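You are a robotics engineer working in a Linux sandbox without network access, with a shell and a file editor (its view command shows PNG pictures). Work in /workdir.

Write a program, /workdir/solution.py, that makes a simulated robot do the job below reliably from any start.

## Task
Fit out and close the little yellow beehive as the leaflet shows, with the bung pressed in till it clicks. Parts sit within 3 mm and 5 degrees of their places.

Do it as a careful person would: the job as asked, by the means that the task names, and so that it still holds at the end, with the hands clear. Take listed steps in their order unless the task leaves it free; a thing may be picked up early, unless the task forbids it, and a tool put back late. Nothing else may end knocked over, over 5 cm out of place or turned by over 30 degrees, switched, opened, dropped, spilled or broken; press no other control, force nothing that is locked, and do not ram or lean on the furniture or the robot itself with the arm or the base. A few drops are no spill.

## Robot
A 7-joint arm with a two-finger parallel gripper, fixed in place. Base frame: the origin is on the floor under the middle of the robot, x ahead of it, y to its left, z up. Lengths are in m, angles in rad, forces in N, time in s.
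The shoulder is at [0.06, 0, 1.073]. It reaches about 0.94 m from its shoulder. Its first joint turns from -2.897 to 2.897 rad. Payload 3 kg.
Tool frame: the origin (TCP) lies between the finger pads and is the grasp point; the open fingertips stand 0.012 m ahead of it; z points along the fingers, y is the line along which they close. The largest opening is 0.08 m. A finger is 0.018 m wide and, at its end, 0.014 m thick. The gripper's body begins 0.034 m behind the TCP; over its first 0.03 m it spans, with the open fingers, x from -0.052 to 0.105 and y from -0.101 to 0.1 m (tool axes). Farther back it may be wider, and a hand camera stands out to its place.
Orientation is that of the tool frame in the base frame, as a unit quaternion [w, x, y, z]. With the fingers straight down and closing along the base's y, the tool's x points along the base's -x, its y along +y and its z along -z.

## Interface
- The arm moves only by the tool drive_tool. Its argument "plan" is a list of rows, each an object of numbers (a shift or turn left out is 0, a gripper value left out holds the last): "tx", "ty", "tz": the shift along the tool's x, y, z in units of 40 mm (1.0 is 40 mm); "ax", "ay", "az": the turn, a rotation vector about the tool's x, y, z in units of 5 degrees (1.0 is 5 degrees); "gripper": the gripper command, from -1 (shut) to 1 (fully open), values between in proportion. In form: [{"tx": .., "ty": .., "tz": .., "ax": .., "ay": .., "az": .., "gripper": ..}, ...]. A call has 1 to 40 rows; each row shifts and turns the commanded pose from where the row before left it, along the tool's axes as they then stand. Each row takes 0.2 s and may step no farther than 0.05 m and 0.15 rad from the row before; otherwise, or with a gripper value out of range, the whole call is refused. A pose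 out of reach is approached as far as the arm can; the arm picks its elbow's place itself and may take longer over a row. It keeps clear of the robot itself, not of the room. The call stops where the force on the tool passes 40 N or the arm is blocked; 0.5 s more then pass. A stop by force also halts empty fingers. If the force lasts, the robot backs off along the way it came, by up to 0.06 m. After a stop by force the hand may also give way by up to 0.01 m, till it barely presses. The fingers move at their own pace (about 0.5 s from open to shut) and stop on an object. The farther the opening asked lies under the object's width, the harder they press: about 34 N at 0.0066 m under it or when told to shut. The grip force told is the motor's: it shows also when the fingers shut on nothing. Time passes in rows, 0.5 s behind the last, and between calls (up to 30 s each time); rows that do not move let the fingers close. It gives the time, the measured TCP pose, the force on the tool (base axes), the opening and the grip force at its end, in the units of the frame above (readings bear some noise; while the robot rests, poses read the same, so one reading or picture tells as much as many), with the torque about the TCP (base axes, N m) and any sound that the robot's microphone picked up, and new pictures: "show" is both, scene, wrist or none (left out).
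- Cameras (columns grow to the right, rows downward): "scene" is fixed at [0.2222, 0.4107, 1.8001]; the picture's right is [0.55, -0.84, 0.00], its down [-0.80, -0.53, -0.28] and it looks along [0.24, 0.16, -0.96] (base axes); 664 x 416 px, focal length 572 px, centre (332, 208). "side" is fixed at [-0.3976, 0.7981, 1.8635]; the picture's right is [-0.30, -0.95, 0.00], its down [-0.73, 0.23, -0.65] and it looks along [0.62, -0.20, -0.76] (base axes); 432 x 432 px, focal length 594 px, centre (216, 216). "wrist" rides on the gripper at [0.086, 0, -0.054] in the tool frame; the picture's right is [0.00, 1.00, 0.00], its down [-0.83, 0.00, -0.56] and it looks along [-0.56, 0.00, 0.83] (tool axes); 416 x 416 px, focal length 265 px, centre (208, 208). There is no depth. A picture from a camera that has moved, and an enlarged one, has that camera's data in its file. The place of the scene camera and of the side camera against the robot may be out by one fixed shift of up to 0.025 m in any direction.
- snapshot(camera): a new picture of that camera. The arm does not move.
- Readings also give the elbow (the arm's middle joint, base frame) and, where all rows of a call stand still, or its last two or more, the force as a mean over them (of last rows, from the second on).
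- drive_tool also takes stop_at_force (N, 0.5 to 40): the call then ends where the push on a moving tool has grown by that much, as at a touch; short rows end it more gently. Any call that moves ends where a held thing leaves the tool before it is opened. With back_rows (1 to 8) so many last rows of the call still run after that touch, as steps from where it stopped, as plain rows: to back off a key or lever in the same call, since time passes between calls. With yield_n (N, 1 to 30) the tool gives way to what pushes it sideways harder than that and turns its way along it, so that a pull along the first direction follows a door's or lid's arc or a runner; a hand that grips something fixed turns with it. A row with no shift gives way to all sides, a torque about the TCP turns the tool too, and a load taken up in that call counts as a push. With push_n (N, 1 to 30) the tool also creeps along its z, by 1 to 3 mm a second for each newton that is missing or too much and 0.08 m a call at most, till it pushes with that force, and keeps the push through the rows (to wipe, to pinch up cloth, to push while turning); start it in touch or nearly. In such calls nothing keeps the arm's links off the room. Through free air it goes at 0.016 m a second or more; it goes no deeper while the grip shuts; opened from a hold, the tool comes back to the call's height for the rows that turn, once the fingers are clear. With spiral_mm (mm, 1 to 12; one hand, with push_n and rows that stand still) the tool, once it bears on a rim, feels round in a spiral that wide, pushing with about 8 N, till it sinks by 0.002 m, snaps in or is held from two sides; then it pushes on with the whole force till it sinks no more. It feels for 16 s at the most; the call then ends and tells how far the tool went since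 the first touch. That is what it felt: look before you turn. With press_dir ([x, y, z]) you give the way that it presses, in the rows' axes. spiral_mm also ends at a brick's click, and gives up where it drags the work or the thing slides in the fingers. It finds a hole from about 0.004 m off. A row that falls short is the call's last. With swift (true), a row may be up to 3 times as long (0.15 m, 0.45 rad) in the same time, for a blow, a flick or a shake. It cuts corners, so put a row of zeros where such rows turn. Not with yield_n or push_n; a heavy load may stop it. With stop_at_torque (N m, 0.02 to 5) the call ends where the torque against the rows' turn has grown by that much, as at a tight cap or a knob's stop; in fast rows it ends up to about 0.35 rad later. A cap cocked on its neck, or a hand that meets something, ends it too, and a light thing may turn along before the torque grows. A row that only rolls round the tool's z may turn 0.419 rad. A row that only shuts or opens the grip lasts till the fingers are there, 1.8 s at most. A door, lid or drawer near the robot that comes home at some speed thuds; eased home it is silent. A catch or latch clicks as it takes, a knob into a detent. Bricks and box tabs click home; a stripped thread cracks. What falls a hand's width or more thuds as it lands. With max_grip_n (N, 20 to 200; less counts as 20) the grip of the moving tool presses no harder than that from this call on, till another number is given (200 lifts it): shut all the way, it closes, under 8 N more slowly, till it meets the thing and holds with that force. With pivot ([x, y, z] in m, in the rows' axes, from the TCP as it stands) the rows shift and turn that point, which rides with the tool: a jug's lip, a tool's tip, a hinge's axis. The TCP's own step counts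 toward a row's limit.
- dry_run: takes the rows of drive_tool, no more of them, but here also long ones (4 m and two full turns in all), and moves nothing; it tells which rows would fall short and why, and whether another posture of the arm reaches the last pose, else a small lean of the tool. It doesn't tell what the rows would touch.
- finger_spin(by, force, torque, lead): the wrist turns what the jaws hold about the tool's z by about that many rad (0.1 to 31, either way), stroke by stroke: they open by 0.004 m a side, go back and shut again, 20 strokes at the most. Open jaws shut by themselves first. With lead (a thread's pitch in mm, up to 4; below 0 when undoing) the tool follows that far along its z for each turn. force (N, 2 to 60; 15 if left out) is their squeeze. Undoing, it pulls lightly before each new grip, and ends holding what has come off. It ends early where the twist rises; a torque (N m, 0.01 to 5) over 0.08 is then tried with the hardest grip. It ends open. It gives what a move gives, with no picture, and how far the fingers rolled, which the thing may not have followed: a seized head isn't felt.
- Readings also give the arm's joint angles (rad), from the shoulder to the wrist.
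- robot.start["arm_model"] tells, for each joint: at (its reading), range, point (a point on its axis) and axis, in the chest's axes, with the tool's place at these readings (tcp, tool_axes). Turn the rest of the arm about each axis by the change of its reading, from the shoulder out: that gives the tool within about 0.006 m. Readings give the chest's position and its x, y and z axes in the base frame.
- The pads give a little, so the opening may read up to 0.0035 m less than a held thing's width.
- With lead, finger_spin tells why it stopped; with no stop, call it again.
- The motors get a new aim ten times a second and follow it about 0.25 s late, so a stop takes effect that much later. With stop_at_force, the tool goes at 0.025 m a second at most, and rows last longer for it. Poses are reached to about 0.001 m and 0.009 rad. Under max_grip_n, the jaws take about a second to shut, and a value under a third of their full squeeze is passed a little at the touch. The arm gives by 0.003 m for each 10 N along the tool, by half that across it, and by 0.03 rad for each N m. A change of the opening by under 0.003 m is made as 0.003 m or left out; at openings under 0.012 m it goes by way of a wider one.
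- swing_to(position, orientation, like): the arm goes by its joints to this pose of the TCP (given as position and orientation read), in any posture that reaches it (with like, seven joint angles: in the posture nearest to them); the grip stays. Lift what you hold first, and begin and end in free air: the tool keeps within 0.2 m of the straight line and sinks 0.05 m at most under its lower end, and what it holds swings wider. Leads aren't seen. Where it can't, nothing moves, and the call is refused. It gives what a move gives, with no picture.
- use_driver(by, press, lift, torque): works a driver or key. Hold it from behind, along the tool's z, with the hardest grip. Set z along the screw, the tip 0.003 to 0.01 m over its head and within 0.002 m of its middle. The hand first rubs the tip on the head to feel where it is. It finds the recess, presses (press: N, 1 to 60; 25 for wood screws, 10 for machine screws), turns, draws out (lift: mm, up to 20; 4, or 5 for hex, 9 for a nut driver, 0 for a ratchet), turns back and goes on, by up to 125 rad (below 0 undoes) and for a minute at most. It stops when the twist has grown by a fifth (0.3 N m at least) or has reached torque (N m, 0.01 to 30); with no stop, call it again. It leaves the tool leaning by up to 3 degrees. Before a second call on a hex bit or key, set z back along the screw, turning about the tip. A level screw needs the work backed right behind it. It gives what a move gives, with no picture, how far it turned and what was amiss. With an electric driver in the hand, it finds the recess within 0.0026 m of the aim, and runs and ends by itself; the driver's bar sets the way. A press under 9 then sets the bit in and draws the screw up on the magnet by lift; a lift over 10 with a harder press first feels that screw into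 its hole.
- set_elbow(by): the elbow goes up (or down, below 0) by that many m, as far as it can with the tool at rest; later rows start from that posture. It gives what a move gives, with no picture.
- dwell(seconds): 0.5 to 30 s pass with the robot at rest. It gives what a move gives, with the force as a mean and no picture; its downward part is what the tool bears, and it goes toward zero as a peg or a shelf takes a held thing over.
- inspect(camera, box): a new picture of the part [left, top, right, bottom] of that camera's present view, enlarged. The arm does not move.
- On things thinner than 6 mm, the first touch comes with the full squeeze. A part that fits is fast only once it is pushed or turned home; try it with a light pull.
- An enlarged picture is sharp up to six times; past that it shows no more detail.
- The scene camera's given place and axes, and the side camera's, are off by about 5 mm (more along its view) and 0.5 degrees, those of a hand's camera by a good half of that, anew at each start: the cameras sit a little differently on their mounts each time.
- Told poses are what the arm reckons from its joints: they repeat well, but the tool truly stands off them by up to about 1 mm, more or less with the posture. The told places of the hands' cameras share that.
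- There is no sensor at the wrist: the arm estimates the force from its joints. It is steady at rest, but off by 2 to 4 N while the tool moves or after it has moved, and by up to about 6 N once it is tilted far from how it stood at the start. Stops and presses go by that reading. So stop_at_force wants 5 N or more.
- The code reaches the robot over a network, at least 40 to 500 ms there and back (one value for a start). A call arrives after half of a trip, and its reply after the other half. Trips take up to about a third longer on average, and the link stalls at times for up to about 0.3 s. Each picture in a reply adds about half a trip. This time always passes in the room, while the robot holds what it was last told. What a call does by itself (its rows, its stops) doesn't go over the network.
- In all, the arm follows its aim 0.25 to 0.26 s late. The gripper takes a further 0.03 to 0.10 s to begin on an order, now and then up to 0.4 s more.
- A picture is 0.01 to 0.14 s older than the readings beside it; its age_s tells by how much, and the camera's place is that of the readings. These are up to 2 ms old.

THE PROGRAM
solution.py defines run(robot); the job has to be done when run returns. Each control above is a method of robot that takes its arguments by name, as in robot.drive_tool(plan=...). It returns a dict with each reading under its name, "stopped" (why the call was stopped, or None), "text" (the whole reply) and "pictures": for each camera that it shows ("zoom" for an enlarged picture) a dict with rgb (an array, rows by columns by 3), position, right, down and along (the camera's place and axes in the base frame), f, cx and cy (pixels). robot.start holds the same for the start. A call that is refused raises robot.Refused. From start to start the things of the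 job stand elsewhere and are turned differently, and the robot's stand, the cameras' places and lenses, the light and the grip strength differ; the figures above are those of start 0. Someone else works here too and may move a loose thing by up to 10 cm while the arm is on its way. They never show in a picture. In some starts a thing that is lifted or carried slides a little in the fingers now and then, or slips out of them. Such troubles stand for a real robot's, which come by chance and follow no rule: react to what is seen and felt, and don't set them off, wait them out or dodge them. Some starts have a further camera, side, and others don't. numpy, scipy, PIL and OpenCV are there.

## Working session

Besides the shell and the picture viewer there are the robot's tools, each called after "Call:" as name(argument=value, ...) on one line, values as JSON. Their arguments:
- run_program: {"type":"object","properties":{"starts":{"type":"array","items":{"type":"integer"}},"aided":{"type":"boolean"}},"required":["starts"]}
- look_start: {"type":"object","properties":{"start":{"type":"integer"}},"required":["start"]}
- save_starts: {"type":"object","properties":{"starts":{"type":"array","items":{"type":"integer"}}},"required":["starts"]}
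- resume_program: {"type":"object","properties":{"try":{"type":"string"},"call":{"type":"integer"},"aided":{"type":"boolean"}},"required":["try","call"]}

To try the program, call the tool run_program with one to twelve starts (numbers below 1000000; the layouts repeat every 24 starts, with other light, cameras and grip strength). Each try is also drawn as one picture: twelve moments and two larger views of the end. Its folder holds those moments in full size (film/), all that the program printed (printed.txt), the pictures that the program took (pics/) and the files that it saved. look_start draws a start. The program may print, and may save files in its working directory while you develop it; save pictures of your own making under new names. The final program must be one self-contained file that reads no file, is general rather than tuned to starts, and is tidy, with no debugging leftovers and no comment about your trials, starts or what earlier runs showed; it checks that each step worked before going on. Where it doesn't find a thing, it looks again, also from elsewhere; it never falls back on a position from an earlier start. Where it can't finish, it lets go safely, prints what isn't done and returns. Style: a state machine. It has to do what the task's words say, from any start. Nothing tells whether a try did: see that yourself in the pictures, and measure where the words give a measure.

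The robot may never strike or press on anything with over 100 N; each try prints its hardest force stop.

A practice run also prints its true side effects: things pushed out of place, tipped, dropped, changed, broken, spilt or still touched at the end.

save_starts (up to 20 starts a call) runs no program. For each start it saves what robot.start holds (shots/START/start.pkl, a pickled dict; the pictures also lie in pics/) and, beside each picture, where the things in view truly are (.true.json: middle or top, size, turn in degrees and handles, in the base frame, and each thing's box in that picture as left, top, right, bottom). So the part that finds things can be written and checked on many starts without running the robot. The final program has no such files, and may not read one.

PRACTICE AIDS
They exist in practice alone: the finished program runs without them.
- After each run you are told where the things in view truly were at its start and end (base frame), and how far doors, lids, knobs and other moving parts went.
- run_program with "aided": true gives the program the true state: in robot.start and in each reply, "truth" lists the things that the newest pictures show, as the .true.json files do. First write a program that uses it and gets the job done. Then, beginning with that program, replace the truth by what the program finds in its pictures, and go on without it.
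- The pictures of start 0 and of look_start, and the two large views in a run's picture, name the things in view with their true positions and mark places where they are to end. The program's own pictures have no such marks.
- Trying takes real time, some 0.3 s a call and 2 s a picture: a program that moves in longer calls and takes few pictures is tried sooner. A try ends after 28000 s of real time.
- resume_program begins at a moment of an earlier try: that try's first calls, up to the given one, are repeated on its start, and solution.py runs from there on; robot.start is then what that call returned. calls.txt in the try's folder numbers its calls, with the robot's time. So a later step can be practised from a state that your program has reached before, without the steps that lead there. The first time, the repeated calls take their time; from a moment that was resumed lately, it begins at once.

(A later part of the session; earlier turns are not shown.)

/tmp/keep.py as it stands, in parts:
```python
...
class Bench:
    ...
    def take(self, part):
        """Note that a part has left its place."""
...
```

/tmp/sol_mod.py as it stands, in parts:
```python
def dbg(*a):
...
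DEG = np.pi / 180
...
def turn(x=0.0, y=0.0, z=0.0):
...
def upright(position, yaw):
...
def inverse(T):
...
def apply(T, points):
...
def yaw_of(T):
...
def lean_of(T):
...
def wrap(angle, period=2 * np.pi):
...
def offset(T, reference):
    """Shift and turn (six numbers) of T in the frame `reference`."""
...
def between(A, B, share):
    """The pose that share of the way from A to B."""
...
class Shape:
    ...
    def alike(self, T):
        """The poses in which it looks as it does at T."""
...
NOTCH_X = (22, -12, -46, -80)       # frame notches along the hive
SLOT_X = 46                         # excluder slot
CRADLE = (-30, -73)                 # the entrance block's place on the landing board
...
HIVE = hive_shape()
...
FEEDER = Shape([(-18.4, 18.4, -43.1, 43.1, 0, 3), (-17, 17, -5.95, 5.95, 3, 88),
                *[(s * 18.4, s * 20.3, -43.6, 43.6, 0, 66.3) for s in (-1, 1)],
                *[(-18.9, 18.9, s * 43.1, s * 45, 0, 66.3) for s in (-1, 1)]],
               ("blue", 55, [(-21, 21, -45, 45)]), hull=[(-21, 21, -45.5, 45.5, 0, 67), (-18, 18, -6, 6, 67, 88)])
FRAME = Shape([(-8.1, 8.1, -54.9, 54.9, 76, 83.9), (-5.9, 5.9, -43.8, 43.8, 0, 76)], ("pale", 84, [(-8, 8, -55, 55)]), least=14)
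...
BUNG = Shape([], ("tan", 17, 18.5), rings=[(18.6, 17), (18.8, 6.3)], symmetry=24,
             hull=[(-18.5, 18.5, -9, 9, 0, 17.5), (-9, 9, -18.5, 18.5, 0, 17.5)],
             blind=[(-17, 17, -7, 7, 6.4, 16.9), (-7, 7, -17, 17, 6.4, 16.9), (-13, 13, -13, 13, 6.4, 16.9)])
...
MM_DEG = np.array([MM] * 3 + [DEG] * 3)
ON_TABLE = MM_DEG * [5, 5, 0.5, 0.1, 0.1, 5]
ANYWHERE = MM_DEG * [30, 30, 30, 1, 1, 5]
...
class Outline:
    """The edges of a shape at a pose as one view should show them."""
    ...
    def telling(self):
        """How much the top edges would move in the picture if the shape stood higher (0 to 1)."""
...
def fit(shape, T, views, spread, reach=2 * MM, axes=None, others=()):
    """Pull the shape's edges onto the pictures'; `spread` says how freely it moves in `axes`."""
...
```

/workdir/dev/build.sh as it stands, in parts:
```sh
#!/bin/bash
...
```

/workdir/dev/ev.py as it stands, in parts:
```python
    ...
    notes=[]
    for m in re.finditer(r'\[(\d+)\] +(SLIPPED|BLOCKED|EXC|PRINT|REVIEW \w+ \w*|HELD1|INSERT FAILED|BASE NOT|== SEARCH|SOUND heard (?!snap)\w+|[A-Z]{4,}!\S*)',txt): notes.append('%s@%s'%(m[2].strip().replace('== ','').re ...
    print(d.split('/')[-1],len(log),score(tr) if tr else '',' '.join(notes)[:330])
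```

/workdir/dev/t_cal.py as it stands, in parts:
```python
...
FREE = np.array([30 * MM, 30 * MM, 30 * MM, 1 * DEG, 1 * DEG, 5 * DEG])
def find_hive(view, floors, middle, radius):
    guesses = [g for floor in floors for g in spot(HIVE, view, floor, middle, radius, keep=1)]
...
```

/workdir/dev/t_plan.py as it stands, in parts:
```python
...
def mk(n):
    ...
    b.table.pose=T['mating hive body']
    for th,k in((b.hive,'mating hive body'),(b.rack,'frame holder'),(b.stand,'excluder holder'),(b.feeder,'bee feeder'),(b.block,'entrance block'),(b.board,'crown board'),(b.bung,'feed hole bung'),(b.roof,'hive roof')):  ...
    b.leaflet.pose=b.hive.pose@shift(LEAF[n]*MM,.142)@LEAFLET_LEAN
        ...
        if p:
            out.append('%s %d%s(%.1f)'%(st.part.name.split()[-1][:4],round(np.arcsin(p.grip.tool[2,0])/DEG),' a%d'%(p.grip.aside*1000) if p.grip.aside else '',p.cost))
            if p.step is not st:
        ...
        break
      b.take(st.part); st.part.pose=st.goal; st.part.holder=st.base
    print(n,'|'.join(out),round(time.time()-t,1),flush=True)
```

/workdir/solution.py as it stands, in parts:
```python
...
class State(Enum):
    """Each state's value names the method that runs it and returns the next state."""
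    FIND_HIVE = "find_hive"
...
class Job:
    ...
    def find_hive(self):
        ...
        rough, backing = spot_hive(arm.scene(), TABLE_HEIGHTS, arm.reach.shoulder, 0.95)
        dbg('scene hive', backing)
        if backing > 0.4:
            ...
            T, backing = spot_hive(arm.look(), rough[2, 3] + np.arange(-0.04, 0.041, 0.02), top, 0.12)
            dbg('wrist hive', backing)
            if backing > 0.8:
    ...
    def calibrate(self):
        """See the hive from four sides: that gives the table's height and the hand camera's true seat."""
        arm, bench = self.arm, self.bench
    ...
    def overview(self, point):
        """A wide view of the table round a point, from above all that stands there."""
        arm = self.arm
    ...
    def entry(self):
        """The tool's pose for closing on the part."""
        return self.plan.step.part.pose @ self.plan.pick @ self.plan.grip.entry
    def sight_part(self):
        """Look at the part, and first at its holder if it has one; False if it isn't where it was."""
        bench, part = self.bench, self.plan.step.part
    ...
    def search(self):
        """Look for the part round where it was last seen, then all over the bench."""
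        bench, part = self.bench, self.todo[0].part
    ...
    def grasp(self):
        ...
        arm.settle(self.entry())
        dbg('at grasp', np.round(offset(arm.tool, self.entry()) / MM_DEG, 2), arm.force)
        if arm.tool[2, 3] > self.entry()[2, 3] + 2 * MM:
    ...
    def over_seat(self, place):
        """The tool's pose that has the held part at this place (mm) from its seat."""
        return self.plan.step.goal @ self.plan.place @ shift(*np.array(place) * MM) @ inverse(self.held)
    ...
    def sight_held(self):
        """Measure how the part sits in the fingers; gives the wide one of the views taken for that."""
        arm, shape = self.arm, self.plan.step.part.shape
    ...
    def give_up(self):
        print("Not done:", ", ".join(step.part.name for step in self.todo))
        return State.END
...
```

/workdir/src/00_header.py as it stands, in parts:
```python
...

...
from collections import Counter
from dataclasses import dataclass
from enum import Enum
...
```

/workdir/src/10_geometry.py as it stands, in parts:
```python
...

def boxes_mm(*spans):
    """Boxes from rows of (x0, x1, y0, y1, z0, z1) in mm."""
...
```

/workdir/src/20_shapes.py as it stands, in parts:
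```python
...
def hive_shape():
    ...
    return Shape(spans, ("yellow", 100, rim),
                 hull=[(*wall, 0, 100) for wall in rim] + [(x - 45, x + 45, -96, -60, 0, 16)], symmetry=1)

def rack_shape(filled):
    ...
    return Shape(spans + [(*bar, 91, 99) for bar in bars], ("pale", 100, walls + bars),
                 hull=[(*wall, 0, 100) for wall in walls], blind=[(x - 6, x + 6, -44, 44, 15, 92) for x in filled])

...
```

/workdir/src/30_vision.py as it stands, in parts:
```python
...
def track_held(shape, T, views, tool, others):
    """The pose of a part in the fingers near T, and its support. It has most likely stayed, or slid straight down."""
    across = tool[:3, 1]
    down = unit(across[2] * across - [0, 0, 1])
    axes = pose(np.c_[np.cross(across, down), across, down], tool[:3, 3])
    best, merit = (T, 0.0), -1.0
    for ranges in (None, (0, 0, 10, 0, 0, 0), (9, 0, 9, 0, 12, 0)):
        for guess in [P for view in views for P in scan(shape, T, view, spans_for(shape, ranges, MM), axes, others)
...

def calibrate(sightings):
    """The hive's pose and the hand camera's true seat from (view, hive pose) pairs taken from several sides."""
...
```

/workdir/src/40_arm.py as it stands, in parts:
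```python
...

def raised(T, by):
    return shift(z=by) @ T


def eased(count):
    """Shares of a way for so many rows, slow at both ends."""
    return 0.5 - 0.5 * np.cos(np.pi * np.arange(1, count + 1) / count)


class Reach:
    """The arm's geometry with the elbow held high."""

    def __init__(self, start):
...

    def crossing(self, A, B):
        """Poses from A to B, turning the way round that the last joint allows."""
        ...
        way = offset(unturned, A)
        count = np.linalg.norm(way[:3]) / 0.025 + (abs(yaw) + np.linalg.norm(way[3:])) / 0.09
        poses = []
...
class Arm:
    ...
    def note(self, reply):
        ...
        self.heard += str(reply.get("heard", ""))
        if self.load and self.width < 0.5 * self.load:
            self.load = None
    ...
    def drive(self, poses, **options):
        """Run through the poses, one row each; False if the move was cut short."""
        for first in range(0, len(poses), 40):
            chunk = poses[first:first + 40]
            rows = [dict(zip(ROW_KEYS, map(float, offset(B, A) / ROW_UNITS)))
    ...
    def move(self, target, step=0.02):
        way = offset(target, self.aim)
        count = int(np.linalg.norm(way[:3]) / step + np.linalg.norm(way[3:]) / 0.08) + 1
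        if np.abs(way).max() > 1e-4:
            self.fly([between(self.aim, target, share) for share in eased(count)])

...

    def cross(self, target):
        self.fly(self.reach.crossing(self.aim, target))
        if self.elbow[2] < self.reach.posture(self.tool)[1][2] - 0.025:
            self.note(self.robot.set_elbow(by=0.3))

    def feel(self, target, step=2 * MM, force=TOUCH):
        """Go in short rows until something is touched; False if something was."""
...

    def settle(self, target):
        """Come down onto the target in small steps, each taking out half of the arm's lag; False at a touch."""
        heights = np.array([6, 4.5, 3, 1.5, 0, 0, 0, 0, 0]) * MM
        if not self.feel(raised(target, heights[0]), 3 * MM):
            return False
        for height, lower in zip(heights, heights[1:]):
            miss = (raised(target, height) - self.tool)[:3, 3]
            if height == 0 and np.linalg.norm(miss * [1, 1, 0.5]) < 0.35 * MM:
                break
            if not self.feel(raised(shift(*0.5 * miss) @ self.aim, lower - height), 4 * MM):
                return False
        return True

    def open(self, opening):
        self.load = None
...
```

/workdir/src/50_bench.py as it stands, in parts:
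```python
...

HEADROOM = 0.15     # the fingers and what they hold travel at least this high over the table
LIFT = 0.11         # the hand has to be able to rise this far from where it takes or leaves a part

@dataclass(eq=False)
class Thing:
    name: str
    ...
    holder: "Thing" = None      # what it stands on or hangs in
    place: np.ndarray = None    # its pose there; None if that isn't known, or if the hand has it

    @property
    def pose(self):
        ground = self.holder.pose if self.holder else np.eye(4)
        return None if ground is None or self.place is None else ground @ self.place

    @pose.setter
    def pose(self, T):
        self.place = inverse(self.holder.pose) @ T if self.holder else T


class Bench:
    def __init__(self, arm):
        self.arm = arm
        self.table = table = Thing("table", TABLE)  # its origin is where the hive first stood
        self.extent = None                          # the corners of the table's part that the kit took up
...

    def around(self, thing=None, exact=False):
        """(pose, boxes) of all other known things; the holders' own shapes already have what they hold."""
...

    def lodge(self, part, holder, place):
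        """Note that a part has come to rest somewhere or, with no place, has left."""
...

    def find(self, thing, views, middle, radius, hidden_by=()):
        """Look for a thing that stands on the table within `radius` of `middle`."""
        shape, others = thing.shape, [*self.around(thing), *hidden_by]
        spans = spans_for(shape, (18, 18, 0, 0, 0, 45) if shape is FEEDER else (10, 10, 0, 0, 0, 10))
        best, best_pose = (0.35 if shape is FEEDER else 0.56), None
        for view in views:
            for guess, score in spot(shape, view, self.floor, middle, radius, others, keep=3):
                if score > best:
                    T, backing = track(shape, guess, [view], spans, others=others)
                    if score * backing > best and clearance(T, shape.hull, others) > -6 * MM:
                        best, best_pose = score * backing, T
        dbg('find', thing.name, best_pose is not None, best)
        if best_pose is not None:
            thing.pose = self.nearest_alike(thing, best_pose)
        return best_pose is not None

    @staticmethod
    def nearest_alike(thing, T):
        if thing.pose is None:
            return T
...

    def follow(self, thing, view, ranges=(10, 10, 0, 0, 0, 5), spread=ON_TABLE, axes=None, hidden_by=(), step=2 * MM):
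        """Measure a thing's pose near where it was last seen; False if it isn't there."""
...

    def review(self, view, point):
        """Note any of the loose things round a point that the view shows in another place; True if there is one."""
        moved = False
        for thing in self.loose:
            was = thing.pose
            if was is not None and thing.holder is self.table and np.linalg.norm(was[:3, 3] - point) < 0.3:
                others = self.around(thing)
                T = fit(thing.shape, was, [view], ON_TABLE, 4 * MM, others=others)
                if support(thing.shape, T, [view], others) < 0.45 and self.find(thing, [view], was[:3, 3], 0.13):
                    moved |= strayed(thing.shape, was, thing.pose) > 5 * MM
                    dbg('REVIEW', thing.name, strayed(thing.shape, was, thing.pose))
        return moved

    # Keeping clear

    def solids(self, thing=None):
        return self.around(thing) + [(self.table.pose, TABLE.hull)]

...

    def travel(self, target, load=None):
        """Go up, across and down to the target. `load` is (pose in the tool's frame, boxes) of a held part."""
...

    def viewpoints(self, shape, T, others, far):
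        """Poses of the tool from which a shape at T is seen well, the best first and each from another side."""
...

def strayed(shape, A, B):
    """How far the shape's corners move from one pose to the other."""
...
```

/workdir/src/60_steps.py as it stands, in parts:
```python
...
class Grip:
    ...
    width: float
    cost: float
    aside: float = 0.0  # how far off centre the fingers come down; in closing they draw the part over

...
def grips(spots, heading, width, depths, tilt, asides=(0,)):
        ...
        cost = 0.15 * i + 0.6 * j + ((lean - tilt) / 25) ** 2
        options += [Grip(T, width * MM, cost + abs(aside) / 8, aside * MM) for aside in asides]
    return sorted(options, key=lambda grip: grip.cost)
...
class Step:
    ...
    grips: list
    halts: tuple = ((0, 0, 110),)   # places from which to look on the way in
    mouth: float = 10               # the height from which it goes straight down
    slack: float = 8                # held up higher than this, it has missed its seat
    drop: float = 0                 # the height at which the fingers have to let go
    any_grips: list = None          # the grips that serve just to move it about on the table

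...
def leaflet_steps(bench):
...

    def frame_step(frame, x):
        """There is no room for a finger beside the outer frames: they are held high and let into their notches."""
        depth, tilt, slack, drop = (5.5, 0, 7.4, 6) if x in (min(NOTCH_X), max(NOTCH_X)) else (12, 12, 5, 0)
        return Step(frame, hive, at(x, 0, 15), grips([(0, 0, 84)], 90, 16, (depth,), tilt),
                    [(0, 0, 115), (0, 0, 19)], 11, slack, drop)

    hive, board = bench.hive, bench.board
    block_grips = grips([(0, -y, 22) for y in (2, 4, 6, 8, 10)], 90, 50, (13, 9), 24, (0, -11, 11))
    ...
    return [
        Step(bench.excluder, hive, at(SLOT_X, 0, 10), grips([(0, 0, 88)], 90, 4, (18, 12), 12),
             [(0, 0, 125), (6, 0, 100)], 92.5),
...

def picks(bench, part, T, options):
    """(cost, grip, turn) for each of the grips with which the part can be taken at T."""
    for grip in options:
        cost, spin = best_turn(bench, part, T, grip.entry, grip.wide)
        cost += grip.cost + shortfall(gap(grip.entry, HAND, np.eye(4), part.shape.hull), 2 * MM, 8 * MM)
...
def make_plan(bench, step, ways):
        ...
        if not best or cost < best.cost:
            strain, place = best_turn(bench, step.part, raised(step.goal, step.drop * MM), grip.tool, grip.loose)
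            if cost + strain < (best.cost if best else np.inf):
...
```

```bash
cd /workdir && python - <<'E'
def sub(p,*pairs):
    s=open(p).read()
    for a,b in pairs:
        if isinstance(a,tuple):
            i=s.index(a[0]); j=s.index(a[1],i) if a[1] else len(s); s=s[:i]+b+s[j:]
        else:
            assert s.count(a)==1,(p,a,s.count(a)); s=s.replace(a,b)
    open(p,'w').write(s)
open('dev/ed.py','w').write('''def sub(p,*pairs):
    p='/workdir/src/'+p if '/' not in p else p
    s=open(p).read()
    for a,b in pairs:
        if isinstance(a,tuple):
            i=s.index(a[0]); j=s.index(a[1],i) if a[1] else len(s); s=s[:i]+b+s[j:]
        else:
            assert s.count(a)==1,(p,a,s.count(a)); s=s.replace(a,b)
    open(p,'w').write(s)
''')
sub('src/20_shapes.py',
 ("hull=[(*wall, 0, 100) for wall in rim] + [(x - 45, x + 45, -96, -60, 0, 16)], symmetry=1)",
  "hull=[(*wall, 0, 100) for wall in rim] + [(x - 45, x + 45, -96, -60, 0, 16), (-97, 97, -48, 48, 0, 10)],\n                 symmetry=1)"),
 ("hull=[(*wall, 0, 100) for wall in walls], blind=","hull=[(*wall, 0, 100) for wall in walls] + [(-90, 90, -48, 48, 0, 8)],\n                 blind="))
sub('src/30_vision.py',
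 ('''    across = tool[:3, 1]
    down = unit(across[2] * across - [0, 0, 1])
    axes = pose(np.c_[np.cross(across, down), across, down], tool[:3, 3])
    best, merit = (T, 0.0), -1.0
''','''    axes, best, merit = plumb(tool), (T, 0.0), -1.0
'''))
sub('src/10_geometry.py',
 ('def boxes_mm(','''def raised(T, by):
    return shift(z=by) @ T


def plumb(T):
    """The frame T turned about its y till its z points as straight down as it can."""
    across = T[:3, 1]
    down = unit(across[2] * across - [0, 0, 1])
    return pose(np.c_[np.cross(across, down), across, down], T[:3, 3])


def boxes_mm('''))
sub('src/40_arm.py',
 ('''def raised(T, by):
    return shift(z=by) @ T
''','''def backed(tool, by):
    """The tool's pose drawn upward between the planes of its finger pads."""
    return shift(*-by * plumb(tool)[:3, 2]) @ tool
'''),
 ("def crossing(self, A, B):","def crossing(self, A, B, step=0.025):"),
 ("count = np.linalg.norm(way[:3]) / 0.025 + (abs(yaw) + np.linalg.norm(way[3:])) / 0.09","count = np.linalg.norm(way[:3]) / step + (abs(yaw) + np.linalg.norm(way[3:])) / 0.09"),
 ('''        if self.load and self.width < 0.5 * self.load:''','''        if self.load and (self.width < 0.5 * self.load or "left the tool" in str(reply.get("stopped"))):'''),
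 ('''    def cross(self, target):
        self.fly(self.reach.crossing(self.aim, target))
        if self.elbow''','''    def cross(self, target):
        self.fly(self.reach.crossing(self.aim, target))
        self.lift_elbow()

    def lift_elbow(self):
        if self.elbow'''),
 (("    def settle(","    def open("),'''    def settle(self, target):
        """Come down onto the target in small steps, each taking out half of the arm's lag; False at a touch."""
        heights = np.array([6, 4.5, 3, 1.5, 0, 0, 0, 0, 0]) * MM
        if not self.feel(backed(target, heights[0]), 3 * MM):
            return False
        for height, lower in zip(heights, heights[1:]):
            miss = (backed(target, height) - self.tool)[:3, 3]
            if height == 0 and np.linalg.norm(miss * [1, 1, 0.5]) < 0.35 * MM:
                break
            if not self.feel(backed(shift(*0.5 * miss) @ self.aim, lower - height), 4 * MM):
                return False
        return True

'''))
sub('src/50_bench.py',
 ("HEADROOM = 0.15     # the fingers and what they hold travel at least this high over the table","HEADROOM = 0.15     # the empty fingers travel at least this high over the table"),
 (("    def travel(","    def viewpoints("),'''    def travel(self, *stops, load=None):
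        """Go up, across by way of the stops and down to the last of them.

        `load` is (pose in the tool's frame, boxes) of a held part, which goes slowly and no higher than it has to.
        """
        arm, solids = self.arm, self.solids()
        bodies = [(np.eye(4), np.vstack([HAND, fingers(arm.width)]))] + ([load] if load else [])
        margin, step = (14 * MM, 9 * MM) if load else (20 * MM, 25 * MM)
        level = min(arm.aim[2, 3], stops[-1][2, 3]) if load else self.floor + HEADROOM + FINGER_TIP
        way = [raised(arm.aim, level - arm.aim[2, 3])]
        for stop in stops:
            way += arm.reach.crossing(way[-1], raised(stop, level - stop[2, 3]), step)

        def least_rise(tool):
            near = [solid for solid in solids if distance(tool[None, :3, 3], *solid)[0] < 0.35]
            for rise in np.arange(0, 0.3, 6 * MM):
                there = arm.reach.drawn_in(raised(tool, rise), 0)
                if self.arm_room(there) > 0.07 and all(clearance(there @ T, boxes, near) > margin for T, boxes in bodies):
                    return rise
            return rise

        rises = ndimage.maximum_filter1d([least_rise(tool) for tool in way], 3)
        rises[[0, -1]] = np.maximum(rises[[0, -1]], [arm.aim[2, 3] - level, stops[-1][2, 3] - level])
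        rises = np.minimum(np.maximum.accumulate(rises), np.maximum.accumulate(rises[::-1])[::-1]
                           ) if not load else self.bridged(rises)
        rows = np.arange(len(way))
        rises = (rises - step * np.abs(rows[:, None] - rows)).max(1)
        way = [arm.reach.drawn_in(raised(tool, rise), 0) for tool, rise in zip(way, rises)]
        dbg('travel', len(way), np.round((level + rises[[0, len(way) // 2, -1]] - self.floor) / MM))
        arm.move(way[0], step)
        arm.fly(way[1:])
        arm.lift_elbow()
        arm.move(stops[-1], step)

'''))
sub('src/50_bench.py',('''np.maximum.accumulate(rises[::-1])[::-1]
                           ) if not load else self.bridged(rises)''','np.maximum.accumulate(rises[::-1])[::-1])'))
E
sed -n '/def travel/,/def viewpoints/p' src/50_bench.py | tail -14
```

```text
        rises = ndimage.maximum_filter1d([least_rise(tool) for tool in way], 3)
        rises[[0, -1]] = np.maximum(rises[[0, -1]], [arm.aim[2, 3] - level, stops[-1][2, 3] - level])
        rises = np.minimum(np.maximum.accumulate(rises), np.maximum.accumulate(rises[::-1])[::-1])
        rows = np.arange(len(way))
        rises = (rises - step * np.abs(rows[:, None] - rows)).max(1)
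        way = [arm.reach.drawn_in(raised(tool, rise), 0) for tool, rise in zip(way, rises)]
        dbg('travel', len(way), np.round((level + rises[[0, len(way) // 2, -1]] - self.floor) / MM))
        arm.move(way[0], step)
        arm.fly(way[1:])
        arm.lift_elbow()
        arm.move(stops[-1], step)

    def viewpoints(self, shape, T, others, far):
```

```bash
cd /workdir && python - <<'E'
import sys; sys.path.insert(0,'dev')
from ed import sub
sub('40_arm.py',
 ('''        """Run through the poses, one row each; False if the move was cut short."""
''','''        """Run through the poses, one row each; False if the move was cut short."""
        poses = [T for A, B in zip([self.aim] + poses, poses) for T in divided(A, B, 0.048, 0.145)]
'''),
 ('''        way = offset(target, self.aim)
        count = int(np.linalg.norm(way[:3]) / step + np.linalg.norm(way[3:]) / 0.03) + 1
        return self.drive([between(self.aim, target, k / count) for k in range(1, count + 1)], stop_at_force=force)
''','''        return self.drive(divided(self.aim, target, step, 0.03), stop_at_force=force)
'''),
 ('def eased(count):','''def divided(A, B, length, angle):
    """Even steps from A to B, of at most that length and angle."""
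    way = offset(B, A)
    count = int(max(np.linalg.norm(way[:3]) / length, np.linalg.norm(way[3:]) / angle)) + 1
    return [between(A, B, k / count) for k in range(1, count + 1)]


def eased(count):'''))
sub('00_header.py',('from dataclasses import dataclass','from dataclasses import dataclass, replace'))
sub('50_bench.py',
 ('''        self.place = inverse(self.holder.pose) @ T if self.holder else T
''','''        self.place = inverse(self.holder.pose) @ T if self.holder else T

    @property
    def root(self):
        """The thing on the table that carries it, or itself."""
        return self.holder.root if self.holder and self.holder.holder else self
'''),
 (("    def find(self","    def follow("),'''    def find(self, thing, views, middle, radius, hidden_by=()):
        """Look for an upright thing within `radius` of `middle`; what it rests on is taken to have moved with it."""
        shape, was, root = thing.shape, thing.pose, thing.root
        others = [*self.around(root, apart=True), *hidden_by]
        spans = spans_for(shape, (18, 18, 0, 0, 0, 45) if shape is FEEDER else (10, 10, 0, 0, 0, 10))
        best, best_pose = (0.35 if shape is FEEDER else 0.56), None
        for view in views:
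            for guess, score in spot(shape, view, self.floor if root is thing else was[2, 3], middle, radius, others, 3):
                if score > best:
                    guess = guess if was is None else nearest_turn([guess, guess @ turn(z=np.pi)], was)
                    T, backing = track(shape, guess, [view], spans, others=others)
                    if score * backing > best and clearance(T, shape.hull, others) > -6 * MM:
                        best, best_pose = score * backing, T
        dbg('find', thing.name, best_pose is not None, best)
        if best_pose is not None:
            root.pose = best_pose if was is None else nearest_turn(shape.alike(best_pose), was) @ inverse(was) @ root.pose
        return best_pose is not None

'''),
 (("    def around(","    def lodge("),'''    def around(self, thing=None, exact=False, apart=False):
        """(pose, boxes) of all other known things; with `apart`, of none that the thing carries."""
        apart = apart or thing in (self.rack, self.stand)   # these holders' shapes have what they hold
        return [(other.pose, other.shape.boxes if exact and other is self.hive else other.shape.hull)
                for other in self.things
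                if other.pose is not None and other is not thing and not (apart and other.root is thing)]

    def topmost(self, thing):
        """What tells best, seen from above, where this thing is."""
        return self.board if thing is self.hive and self.board.holder is thing else thing

'''),
 (("    def review(","    # Keeping clear"),'''    def review(self, view, point):
        """Note any of the things round a point that the view shows in another place; True if there is one."""
        moved = False
        for root in [self.hive, *self.loose]:
            thing = self.topmost(root)
            was = thing.pose
            if was is None or root.holder is not self.table or lean_of(was) > 5 * DEG:
                continue
            if np.linalg.norm((was[:3, 3] - point)[:2]) < 0.3:
                others = self.around(root, apart=True)
                T = fit(thing.shape, was, [view], ON_TABLE, 4 * MM, others=others)
                if support(thing.shape, T, [view], others) < 0.45 and self.find(thing, [view], was[:3, 3], 0.13):
                    moved |= strayed(thing.shape, was, thing.pose) > 5 * MM
                    dbg('REVIEW', thing.name, strayed(thing.shape, was, thing.pose))
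        return moved

'''),
 ('def strayed(','''def nearest_turn(poses, T):
    return min(poses, key=lambda P: np.linalg.norm(offset(P, T)[3:]))


def strayed('''))
sub('60_steps.py',
 ('''    cost: float
    aside''','''    depth: float        # how far the fingertips reach below the part's top
    cost: float
    aside'''),
 ("Grip(T, width * MM, cost","Grip(T, width * MM, depth * MM, cost"),
 ('''    halts: tuple = ((0, 0, 110),)   # places from which to look on the way in
''','''    halts: tuple = ((0, 0, 20),)    # places from which to look on the way in
'''),
 ('''    drop: float = 0                 # the height at which the fingers have to let go
''','''    tight: bool = False             # there is no room for a finger beside the seated part
'''),
 (("    def frame_step(","    hive, board ="),'''    def frame_step(frame, x):
        tight = x in (min(NOTCH_X), max(NOTCH_X))
        options = grips([(0, 0, 84)], 90, 16, *(((12, 6), 0) if tight else ((17, 12, 6), 12)))
        return Step(frame, hive, at(x, 0, 15), options, [(0, 0, 100), (0, 0, 20)], 11, 5, tight)

'''),
 (("        Step(bench.excluder","@dataclass\nclass Plan"),'''        Step(bench.excluder, hive, at(SLOT_X, 0, 10), grips([(0, 0, 88)], 90, 4, (20, 12), 12), [(6, 0, 104)], 94),
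        Step(bench.feeder, hive, at(73, 0, 10), grips([(0, 0, 88)], 0, 12, (19, 12), 8), [(0, 0, 104)], 94),
        *map(frame_step, bench.frames, NOTCH_X),
        Step(bench.block, hive, at(*CRADLE, 10), block_grips, [(0, 0, 105)], 8, 2.2, any_grips=across_block + block_grips),
        Step(board, hive, at(0, 0, 100), grips(bar_spots, 90, 14, (13,), 4, (0, -12, 12)), [(0, 0, 20)], 4),
        Step(bench.bung, board, at(0, 0, 0), grips([(0, 0, 17.5)], 0, 37, (9.5,), 0, (0, -9, 9, -18, 18)),
             [(0, 0, 36), (0, 0, 18)], 8, 3.5),
        Step(bench.roof, board, at(0, 0, -10), grips([(0, 0, 57)], 0, 20, (19,), 8, (0, -12, 12)), [(0, 0, 45)], 19, 5),
    ]


'''),
 (("    place: np.ndarray\n","def picks("),'''    place: np.ndarray
    drop: float         # how far over its seat the fingers have to let it go
    cost: float


def best_turn(bench, part, T, tool, opening, near):
    """The least strain of the hand at `tool` on a part at T, and the part's like turn that gives it."""
    solids = bench.solids(part)
    options = [(bench.strain(T @ spin @ tool, opening, solids, LIFT)
                + 0.2 * abs(wrap(yaw_of(T @ spin @ tool) - near)), spin) for spin in part.shape.alike(np.eye(4))]
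    return min(options, key=lambda option: option[0])


'''),
 ("best_turn(bench, part, T, grip.entry, grip.wide)","best_turn(bench, part, T, grip.entry, grip.wide, bench.arm.reach.bearing(T[:3, 3]))"),
 (("            strain, place = best_turn","    return best\n\n\ndef free_places"),'''            drop = grip.depth + 2 * MM if step.tight else 0.0
            heading = yaw_of(step.part.pose @ spin @ grip.tool)
            strain, place = best_turn(bench, step.part, raised(step.goal, drop), grip.tool, grip.loose, heading)
            if cost + strain < (best.cost if best else np.inf):
                best = Plan(step, grip, spin, place, drop, cost + strain)
'''))
E
cat > src/70_machine.py <<'E'


# ----------------------------------------------------------------------------
# The state machine
# ----------------------------------------------------------------------------

class State(Enum):
    """Each state's value names the method that runs it and returns the next state."""
    FIND_HIVE = "find_hive"
    CALIBRATE = "calibrate"
    SURVEY = "survey"
    GLANCE = "glance"
    CHOOSE = "choose"
    LOCATE = "locate"
    GRASP = "grasp"
    CARRY = "carry"
    INSERT = "insert"
    PRESS = "press"
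    RELEASE = "release"
    CHECK = "check"
    SEARCH = "search"
    RECOVER = "recover"
    BACK_OFF = "back_off"
    PUT_BACK = "put_back"
    GIVE_UP = "give_up"
    FINISH = "finish"
    END = None


TABLE_HEIGHTS = np.arange(0.6, 0.91, 0.05)
OVERVIEWS = [(0, 0), (0.28, 0), (-0.29, 0), (0.36, 0.14), (0.36, -0.14), (-0.36, 0.14), (-0.36, -0.14), (0, -0.16)]
IN_HOLDER = MM_DEG * [0.7, 0.7, 0.3, 0.2, 1, 0.4]
ON_SEAT = MM_DEG * [1.5, 1.5, 0.3, 0.3, 0.5, 1.5]
OFF_SEAT = MM_DEG * [2, 2, 2, 2, 2, 2]
BENEATH = MM_DEG * [5, 5, 1.5, 0.15, 0.15, 3]
TOLERANCE = MM_DEG * [2.2, 2.2, 2.4, 3, 3, 3.5]
NUDGES = [(0, 0), (0, 0), (0.9, 0), (-0.9, 0), (0, 0.9), (0, -0.9)]     # mm, for one try after another
MOST_VISITS = 14    # to one state during one of the leaflet's steps


class Job:
    def __init__(self, robot):
        self.robot = robot
        self.arm = Arm(robot)
        self.bench = Bench(self.arm)
        self.steps = leaflet_steps(self.bench)
        self.todo = list(self.steps)
        self.plan = None
        self.glances = []           # (tool pose, view) from before the part was taken
        self.origin = None          # the holder and the place from which it was taken
        self.held = None            # its pose in the tool's frame
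        self.misses = 0             # how often it has failed to go home since it was taken
        self.visits = Counter()     # how often each state has run for the present step

    def run(self):
        state = State.FIND_HIVE
        while state is not State.END:
            self.visits[state] += 1
            if self.visits[state] > MOST_VISITS:
                state = State.END if state is State.GIVE_UP else State.GIVE_UP
                continue
            dbg('==', state.name, self.todo[0].part.name if self.todo else '')
            try:
                state = getattr(self, state.value)()
            except Slipped:
                dbg('SLIPPED', np.round(offset(self.arm.tool @ self.held, self.bench.hive.pose)[:3] / MM))
                self.last_seen, self.held = self.arm.tool @ self.held, None
                state = State.RECOVER
            except (Blocked, self.robot.Refused):
                dbg('BLOCKED')
                state = State.BACK_OFF

    # Getting to know the bench

    def find_hive(self):
        arm, bench = self.arm, self.bench
        rough, backing = spot_hive(arm.scene(), TABLE_HEIGHTS, arm.reach.shoulder, 0.95)
        dbg('scene hive', backing)
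        if backing > 0.4:
            top = apply(rough, (0, 0, HIVE.high[2]))
            arm.rise(rough[2, 3] + 0.36 - arm.aim[2, 3])
            arm.cross(arm.view_pose(top, arm.reach.bearing(top) + np.pi, 0, 0.31))
            T, backing = spot_hive(arm.look(), rough[2, 3] + np.arange(-0.04, 0.041, 0.02), top, 0.12)
            dbg('wrist hive', backing)
            if backing > 0.8:
                bench.table.pose, bench.hive.place = T, np.eye(4)
                return State.CALIBRATE
        return State.GIVE_UP

    def calibrate(self):
        """See the hive from four sides: that gives the table's height and the hand camera's true seat."""
        arm, bench = self.arm, self.bench
        T, sightings = bench.hive.pose, []
        top = apply(T, (0, 0, HIVE.high[2]))
        for swing, tilt in np.array([(80, 0), (180, -10), (270, 10), (0, 35)]) * DEG:
            arm.cross(arm.view_pose(top, arm.reach.bearing(top) + swing, tilt, 0.29))
            view = arm.look(HIVE.corners(T, 12 * MM))
            seen, backing = track(HIVE, T, [view], spans_for(HIVE, (16, 16, 9, 0, 0, 1)), ANYWHERE)
            dbg('calib', backing)
            if backing < 0.7:
                return State.FIND_HIVE
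            sightings.append((view, fit(HIVE, seen, [view], ANYWHERE, 1.5 * MM)))
        T, arm.mount = calibrate(sightings)
        dbg('mount', np.round(offset(arm.mount, np.eye(4)) / MM_DEG, 2), 'hive', T[:3, 3], yaw_of(T) / DEG)
        bench.table.pose = upright(T[:3, 3], yaw_of(T))
        return State.SURVEY

    def overview(self, point):
        """A wide view of the table round a point, from above all that stands there."""
        arm = self.arm
        bearing = arm.reach.bearing(point)
        tool = arm.view_pose(apply(upright(point, bearing), (0.04, 0, 0)), bearing, 22 * DEG, 0.46)
        arm.rise(tool[2, 3] - arm.aim[2, 3])
        arm.cross(tool)
        return arm.look()

    def survey(self):
        bench, views = self.bench, []
        for count, (x, y) in enumerate(OVERVIEWS, 1):
            views.append(self.overview(apply(bench.table.pose, (x, y, 0))))
            if count < 3:
                continue
            if bench.leaflet.pose is None:
                T = spot_leaflet(views, bench.table.pose)
                bench.leaflet.place = None if T is None else inverse(bench.table.pose) @ T
            for thing in bench.loose:
                if thing.pose is None:
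                    bench.find(thing, views if count == 3 else views[-1:], bench.table.pose[:3, 3], 0.6)
            if all(thing.pose is not None for thing in bench.things):
                break
        corners = np.vstack([thing.shape.corners(inverse(bench.table.pose) @ thing.pose)
                             for thing in [bench.hive, *bench.loose] if thing.pose is not None])
        bench.extent = corners.min(0) + 15 * MM, corners.max(0) - 15 * MM
        for thing in bench.things: dbg('  at', thing.name, None if thing.pose is None else (np.round(thing.pose[:3, 3], 4), round(yaw_of(thing.pose) / DEG, 1)))
        return State.GLANCE

    def glance(self):
        """Look over both ends of the next part's way, for what has moved and for comparing should it get lost."""
        arm, bench, part = self.arm, self.bench, self.todo[0].part
        if part.pose is None:
            return State.SEARCH
        way = (part.pose - bench.hive.pose)[:3, 3] * [1, 1, 0]
        way = way if np.linalg.norm(way) > 0.2 else 0.2 * unit(way + 0.01 * bench.hive.pose[:3, 0])
        arm.open(WIDE_OPEN)
        self.glances = []
        for point in bench.hive.pose[:3, 3] + np.outer((0, 1), way):
            view = self.overview(point)
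            bench.review(view, point)
            self.glances.append((arm.aim, view))
        dbg('STATE', [(t.name, t.holder and t.holder.name, None if t.pose is None else np.round(t.pose[:3], 5).tolist()) for t in [bench.table, *bench.things]])
        return State.CHOOSE

    # Taking a part

    def choose(self):
        step = self.todo[0]
        self.plan = plan_step(self.bench, step)
        if self.plan: dbg('plan', self.plan.cost, np.round(self.plan.grip.tool[:3, 3] / MM, 1), 'tilt', round(np.arcsin(self.plan.grip.tool[2, 0]) / DEG), 'aside', self.plan.grip.aside, 'staging' * (self.plan.step is not step))
        return State.LOCATE if self.plan else State.GIVE_UP

    def entry(self):
        """The tool's pose for closing on the part."""
        return self.plan.step.part.pose @ self.plan.pick @ self.plan.grip.entry

    def sight_part(self):
        """Look at the part, and first at its holder if it has one; False if it isn't where it was."""
        bench, part = self.bench, self.plan.step.part
        whole = part.holder if part.holder in (bench.rack, bench.stand) else part
        view = self.arm.look(whole.shape.corners(whole.pose, 12 * MM))
        if whole is part:
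            return bench.follow(part, view, (10, 10, 0, 0, 0, 10))
        return (bench.follow(whole, view)
                and bench.follow(part, view, (2, 0, 0, 0, 4, 0), IN_HOLDER, part.pose @ shift(z=8 * MM), step=MM))

    def locate(self):
        arm, bench, part = self.arm, self.bench, self.plan.step.part
        was, entry = part.pose, self.entry()
        bench.travel(arm.reach.drawn_in(raised(entry, max(0.08, bench.floor + 0.17 - entry[2, 3]))))
        if bench.review(arm.look(), was[:3, 3]):
            return State.GLANCE
        arm.open(self.plan.grip.wide)
        if not self.sight_part():
            return State.SEARCH
        return State.GRASP if strayed(part.shape, was, part.pose) < 7 * MM else State.CHOOSE

    def grasp(self):
        arm, bench, grip, part = self.arm, self.bench, self.plan.grip, self.plan.step.part
        over = grip.depth + 12 * MM
        if not arm.feel(backed(self.entry(), over), 5 * MM, 10) or not self.sight_part():
            return State.SEARCH
        arm.move(backed(self.entry(), over))
        arm.settle(self.entry())
        dbg('at grasp', np.round(offset(arm.tool, self.entry()) / MM_DEG, 2), arm.force)
        if arm.tool[2, 3] > self.entry()[2, 3] + 2 * MM:
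            return State.LOCATE
        arm.shut()
        dbg('shut', arm.width / MM, np.round(offset(arm.tool, self.entry()) / MM_DEG, 2), arm.force)
        if not grip.width - 4.5 * MM < arm.width < grip.width + 2.5 * MM or arm.width < 2 * MM:
            arm.open(grip.wide)
            return State.LOCATE
        self.held, arm.load, self.misses = inverse(grip.tool), arm.width, 0
        self.origin = part.holder, part.place
        bench.lodge(part, None, None)
        arm.rise(20 * MM, 5 * MM)
        return State.CARRY

    # Seating it

    def over_seat(self, place):
        """The tool's pose that has the held part at this place (mm) from its seat."""
        return self.plan.step.goal @ self.plan.place @ shift(*np.array(place) * MM) @ inverse(self.held)

    def from_seat(self):
        """Where (mm) the held part is, seen from its seat."""
        return offset(self.arm.tool @ self.held, self.plan.step.goal)[:3] / MM

    def height(self):
        return self.from_seat()[2]

    def carry(self):
        """Take the part to its first halt; a frame goes along the middle of the frame holder and of the hive."""
        arm, bench, step = self.arm, self.bench, self.plan.step
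        there, stops = self.over_seat(step.halts[0]), []
        if np.linalg.norm(self.from_seat()[:2]) < 8 and self.height() < step.halts[0][2]:
            return State.INSERT
        if step.part.shape is FRAME and {self.origin[0], step.base} == {bench.rack, bench.hive}:
            for holder, tool, other in ((self.origin[0], arm.aim, there), (step.base, there, arm.aim)):
                here, far = (offset(T, holder.pose)[0] for T in (tool, other))
                stops.append(shift(*holder.pose[:3, 0] * (np.sign(far) * holder.shape.high[0] - here)) @ tool)
        bench.travel(*stops, there, load=(self.held, step.part.shape.hull))
        return State.INSERT

    def sight_held(self):
        """Measure how the part sits in the fingers; gives the wide one of the views taken for that."""
        arm, shape = self.arm, self.plan.step.part.shape
        corners = shape.corners(self.held, 5 * MM)
        near_end = apply(arm.tool, corners[corners[:, 0] > corners[:, 0].max() - 0.06])
        views = [arm.look()] + ([arm.look(near_end)] if shape.radius < 0.1 else [])
        T, backing = track_held(shape, arm.tool @ self.held, views, arm.tool, self.bench.around(exact=True))
        dbg('HELD1' if strayed(shape, T, arm.tool @ self.held) > 2 * MM else 'held', backing, np.round(offset(inverse(arm.tool) @ T @ self.plan.grip.tool, np.eye(4)) / MM_DEG, 1))
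        if backing > 0.5:
            self.held = inverse(arm.tool) @ T
        return views[0]

    def sight_base(self, base, view):
        """Measure where a seat's base stands, if the view shows enough of it; False if it isn't there."""
        bench = self.bench
        hidden_by = [] if self.held is None else [(self.arm.tool @ self.held, self.plan.step.part.shape.hull)]
        if base is bench.table:
            return True
        seen = Outline(base.shape, base.pose, view, [*bench.around(base), *hidden_by]).share_seen
        if seen < 0.13 or bench.follow(base, view, (8, 8, 0, 0, 0, 3), BENEATH, hidden_by=hidden_by):
            return True
        return seen < 0.4

    def line_up(self, halt):
        """Bring the part to this place before its seat, looking at both; False if that fails."""
        for _ in range(3):
            before = self.over_seat(halt)
            if not self.arm.feel(before, 4 * MM) or not self.sight_base(self.plan.step.base, self.sight_held()):
                return False
            if np.abs(offset(self.over_seat(halt), before) / MM_DEG).max() < 2.5:
                break
        return True

    def lower(self, nudge):
        """Feel the part down onto its seat, or as far as the fingers can go; False if it hasn't got there."""
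        arm, plan, step = self.arm, self.plan, self.plan.step
        sag = (arm.tool @ inverse(plan.grip.tool) - arm.tool @ self.held)[2, 3]
        last = (plan.drop - sag) / MM if plan.drop else -7
        if not arm.settle(self.over_seat((*nudge, max(step.mouth, last)))):
            return False
        dbg('mouth', np.round(offset(arm.tool @ self.held, step.goal @ plan.place) / MM_DEG, 1))
        free = last >= step.mouth or arm.feel(raised(arm.aim, (last - self.height()) * MM))
        dbg('down', free, np.round(offset(arm.tool @ self.held, step.goal @ plan.place) / MM_DEG, 1), arm.force)
        if plan.drop:
            return self.height() < last + 3
        if not free and self.height() > step.slack:
            self.sight_held()
        return not free and self.height() < step.slack

    def insert(self):
        arm, step = self.arm, self.plan.step
        arm.heard = ""
        halts = [halt for halt in step.halts if halt[2] < self.height() + 10] or step.halts[-1:]
        nudge = NUDGES[(self.visits[State.INSERT] - 1) % len(NUDGES)]
        if all(self.line_up(halt) for halt in halts) and self.lower(nudge):
            return State.PRESS if step.part.shape is BUNG and step.base is self.bench.board else State.RELEASE
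        dbg('INSERT FAILED', self.height())
        return self.retry()

    def retry(self):
        """Draw the part back from its seat for another try."""
        height = self.height()
        self.arm.rise((min(halt[2] for halt in self.plan.step.halts) - height) * MM if height < 20 else 10 * MM, 5 * MM)
        self.misses += 1
        return State.INSERT if self.misses < 5 else State.PUT_BACK

    def press(self):
        arm = self.arm
        for force in (26, 37):
            if "snap" not in arm.heard:
                arm.feel(raised(arm.aim, -(self.height() + 14) * MM), MM, force)
                arm.note(self.robot.dwell(seconds=0.5))
                dbg('pressed', self.height(), arm.force, arm.heard)
        return State.RELEASE if "snap" in arm.heard else self.retry()

    def release(self):
        arm, step = self.arm, self.plan.step
        if not self.plan.drop:
            arm.move(raised(pose(arm.aim[:3, :3], arm.tool[:3, 3]), 0.4 * MM))
        arm.open(self.plan.grip.loose)
        self.last_seen, self.held = arm.tool @ self.held, None
        self.bench.lodge(step.part, step.base, step.seat)
        arm.rise(LIFT, 0.012)
        return State.CHECK if step is self.todo[0] else State.GLANCE

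    def sight_seated(self, step):
        """The pose of a part on or just over its seat, or None if it isn't seen there."""
        arm, bench, part = self.arm, self.bench, step.part
        for tool in bench.viewpoints(part.shape, step.goal, bench.around(part, True), 0.17 + part.shape.radius)[:3]:
            bench.travel(tool)
            view = arm.look(np.vstack([part.shape.corners(step.goal, 20 * MM), step.base.shape.corners(step.base.pose)]))
            self.sight_base(step.base, view)
            others = bench.around(part, True, apart=True)
            T, backing = track(part.shape, step.goal, [view], spans_for(part.shape, (3, 3, 0, 0, 0, 2), MM), ON_SEAT,
                               others=others)
            P, rival = track(part.shape, raised(step.goal, 5 * MM), [view], spans_for(part.shape, (6, 4, 4, 5, 0, 2)),
                             OFF_SEAT, others=others)
            dbg('CHECK', part.name, backing, np.round(offset(T, step.goal) / MM_DEG, 1), 'rival', rival, np.round(offset(P, step.goal) / MM_DEG, 1), 'telling', Outline(part.shape, T, view, others).telling())
            if max(backing, rival - 0.12) > 0.62:
                return T if backing > rival - 0.12 else P
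        return None

    def check(self):
        step = self.todo[0]
        T = self.sight_seated(step)
        if T is None:
            return State.RECOVER
        step.part.pose = T
        miss = offset(nearest_turn(step.part.shape.alike(T), step.goal), step.goal)[:5 if step.part.shape is BUNG else 6]
        if np.any(np.abs(miss) > TOLERANCE[:len(miss)]):
            dbg('OFFSEAT!')
            return State.GLANCE
        self.todo.pop(0)
        self.visits.clear()
        return State.GLANCE if self.todo else State.FINISH

    # Troubles

    def search(self):
        """Look for the part round where it was last seen, then all over the bench."""
        bench, part = self.bench, self.todo[0].part
        thing = part.holder if part.holder in (bench.rack, bench.stand) else part
        points = [apply(bench.table.pose, (x, y, 0)) for x, y in OVERVIEWS]
        if thing.pose is not None:
            points.insert(0, thing.pose[:3, 3] * [1, 1, 0] + [0, 0, bench.floor])
        for point in points:
            view = self.overview(point)
            if bench.find(thing, [view], point, 0.3):
                return State.GLANCE
        return State.GIVE_UP

    def recover(self):
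        arm = self.arm
        arm.open(WIDE_OPEN)
        for tool, _ in self.glances[::-1]:
            arm.rise(tool[2, 3] - arm.aim[2, 3])
            arm.cross(tool)
            arm.look()
        part = self.todo[0].part
        t = min([t for t in TRUTH if part.name.split()[-1 if part.shape is not FRAME else 1] in t['name'] and 'holder' not in t['name'] and not any(f.pose is not None and np.linalg.norm(apply(f.pose, FRAME.middle) - t['centre']) < 0.004 for f in self.bench.frames if f is not part)], key=lambda t: np.linalg.norm(t['centre'] - self.last_seen[:3, 3]), default=None)
        dbg('FELL!', t, t and np.round(apply(inverse(self.bench.hive.pose), t['centre']) / MM))
        if t and t['centre'][2] > 0.7:
            for swing in (0, 120, 240):
                tool = arm.view_pose(np.array(t['centre']), arm.reach.bearing(np.array(t['centre'])) + swing * DEG, 5 * DEG, 0.27)
                self.bench.travel(tool)
                arm.look(t['centre'] + np.array(list(itertools.product((-0.07, 0.07), repeat=3))))
        return State.GIVE_UP

    def back_off(self):
        self.arm.drive(divided(self.arm.aim, self.arm.reach.drawn_in(raised(self.arm.aim, 0.04), 0), 8 * MM, 0.1))
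        if self.bench.extent is None:
            return State.FIND_HIVE
        return State.PUT_BACK if self.held is not None else State.GLANCE if self.todo else State.END

    def put_back(self):
        """Return the part to where it came from, so as to have the hand and its camera free."""
        plan = self.plan
        if plan.step.base is self.origin[0] and plan.step.seat is self.origin[1]:
            return State.GIVE_UP
        self.plan = replace(plan, step=replace(plan.step, base=self.origin[0], seat=self.origin[1], tight=False),
                            place=plan.pick, drop=0.0)
        self.misses = 0
        return State.CARRY

    # Ending

    def give_up(self):
        arm = self.arm
        if self.held is not None:
            arm.feel(raised(arm.aim, self.bench.floor - arm.aim[2, 3]), 4 * MM)
            arm.open(self.plan.grip.loose)
            self.held = None
        print("Not done:", ", ".join(step.part.name for step in self.todo))
        return State.FINISH

    def finish(self):
        if self.bench.table.pose is not None:
            self.arm.rise(self.bench.floor + 0.3 - self.arm.aim[2, 3])
        return State.END


def run(robot):
    Job(robot).run()
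E
cd dev && python - <<'E'
from ed import sub
sub('/workdir/dev/t_plan.py',("b.put(th,T[k])","th.pose=T[k]"),("      b.take(st.part); st.part.pose=st.goal; st.part.holder=st.base","      b.lodge(st.part,st.base,st.seat)"),("' a%d'%(p.grip.aside*1000) if p.grip.aside else ''","'d%d'%(p.grip.depth*1000)+(' a%d'%(p.grip.aside*1000) if p.grip.aside else '')"))
E
python t_plan.py
```

```text
0 excl 8d20(0.4)|feed 8d19(0.3)|1 0d12(0.5)|2 0d17(1.1)|3 -4d17(1.3)|4 -8d12(2.2)|bloc 32d13(0.5)|boar 12d13 a-12(2.5)|bung 0d9(0.4)|roof 8d19(0.4) 1.7
2 excl 12d20(0.1)|feed 8d19(0.3)|1 4d12(0.1)|2 8d17(0.7)|3 8d17(1.1)|4 -8d12(2.2)|bloc 32d13(0.5)|boar 16d13(1.9)|bung 0d9(0.8)|roof 8d19(0.4) 1.6
4 excl 12d20(0.2)|feed 24d19(3.8)|1 0d12(0.1)|2 8d17(0.4)|3 8d17(0.4)|4 0d12(1.7)|bloc 8d13(0.7) STAGE w50 [ -78. -164.]|bloc 20d9(2.9)|boar 8d13(0.6)|bung -8d9(2.7)|roof 8d19(0.3) 30.6
5 excl 8d20(0.3)|feed 8d19(0.4)|1 0d12(0.2)|2 4d17(1.0)|3 0d17(1.2)|4 -8d12(2.2)|entrance block NONE|boar 12d13 a-12(2.0)|bung 0d9(0.4)|roof 8d19(0.4) 2.5
7 excl 12d20(0.6)|feed 8d19(0.2)|1 0d12(0.6)|2 12d17(0.8)|3 12d17(0.8)|4 0d12(2.1)|bloc 32d13(0.5)|boar 4d13(0.2)|bung 0d9(0.4)|roof 8d19(0.4) 1.5
9 excl 12d20(0.5)|feed 0d19(0.7)|1 0d12(0.5)|2 4d17(0.9)|3 -4d17(1.2)|4 -12d12(2.3)|bloc 40d9(1.7)|boar 0d13(0.4)|bung 0d9(0.4)|roof 12d19(0.4) 1.7
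11 excl 12d20(0.6)|feed 8d19(0.3)|1 4d12(0.0)|2 12d17(0.4)|3 8d17(0.6)|4 -4d12(2.2)|bloc 28d13(2.3)|boar 24d13(0.8)|bung -12d9(1.9)|roof 8d19(0.4) 2.1
25 excl 12d20(0.1)|feed 8d19(0.4)|1 0d12(0.1)|2 8d17(0.5)|3 4d17(0.6)|4 -4d12(2.0)|bloc 24d9(4.5)|boar 12d13(0.8)|bung 0d9(0.6)|roof 12d19(0.3) 3.2
27 excl 12d20(0.1)|feed 8d19(0.3)|1 0d12(0.0)|2 12d17(0.4)|3 8d17(0.7)|4 0d12(2.1)|bloc 32d13(0.7)|boar 12d13(0.6)|bung 16d9(2.6)|roof 8d19(0.4) 1.8
30 excl 12d20(0.2)|feed 8d19(0.3)|1 0d12(0.0)|2 12d17(0.3)|3 8d17(0.5)|4 -4d12(2.0)|bloc 20d13 a11(5.1) STAGE w50 [  -5. -154.]|bloc 32d13(0.3)|boar 12d13(0.2)|bung 0d9(0.4)|roof 8d19(0.5) 4.8
32 excl 12d20(0.0)|feed 20d12(2.5)|1 4d12(0.3)|2 8d17(0.9)|3 8d17(1.4)|4 -12d12(2.3)|bloc 0d15(0.9) STAGE w24 [ 373. -117.]|bloc 40d13(0.5)|boar 16d13(1.9)|bung 0d9(0.4)|roof 8d19(0.5) 9.4
34 excl 12d20(0.0)|feed 12d19(0.4)|1 0d12(0.1)|2 4d17(0.5)|3 4d17(0.6)|4 -4d12(2.0)|bloc -20d15(4.0) STAGE w24 [-214.   32.]|bloc 20d9 a-11(4.2)|boar 4d13(0.4)|bung 16d9(1.5)|roof 16d19(0.5) 17.1
```

```bash
cd /workdir && python - <<'E'
import sys; sys.path.insert(0,'dev')
from ed import sub
sub('70_machine.py',("        self.misses = 0             #","        self.last_seen = None       # its pose when it left the fingers\n        self.misses = 0             #"))
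E
dev/build.sh
```

```text
1619 solution.py
```

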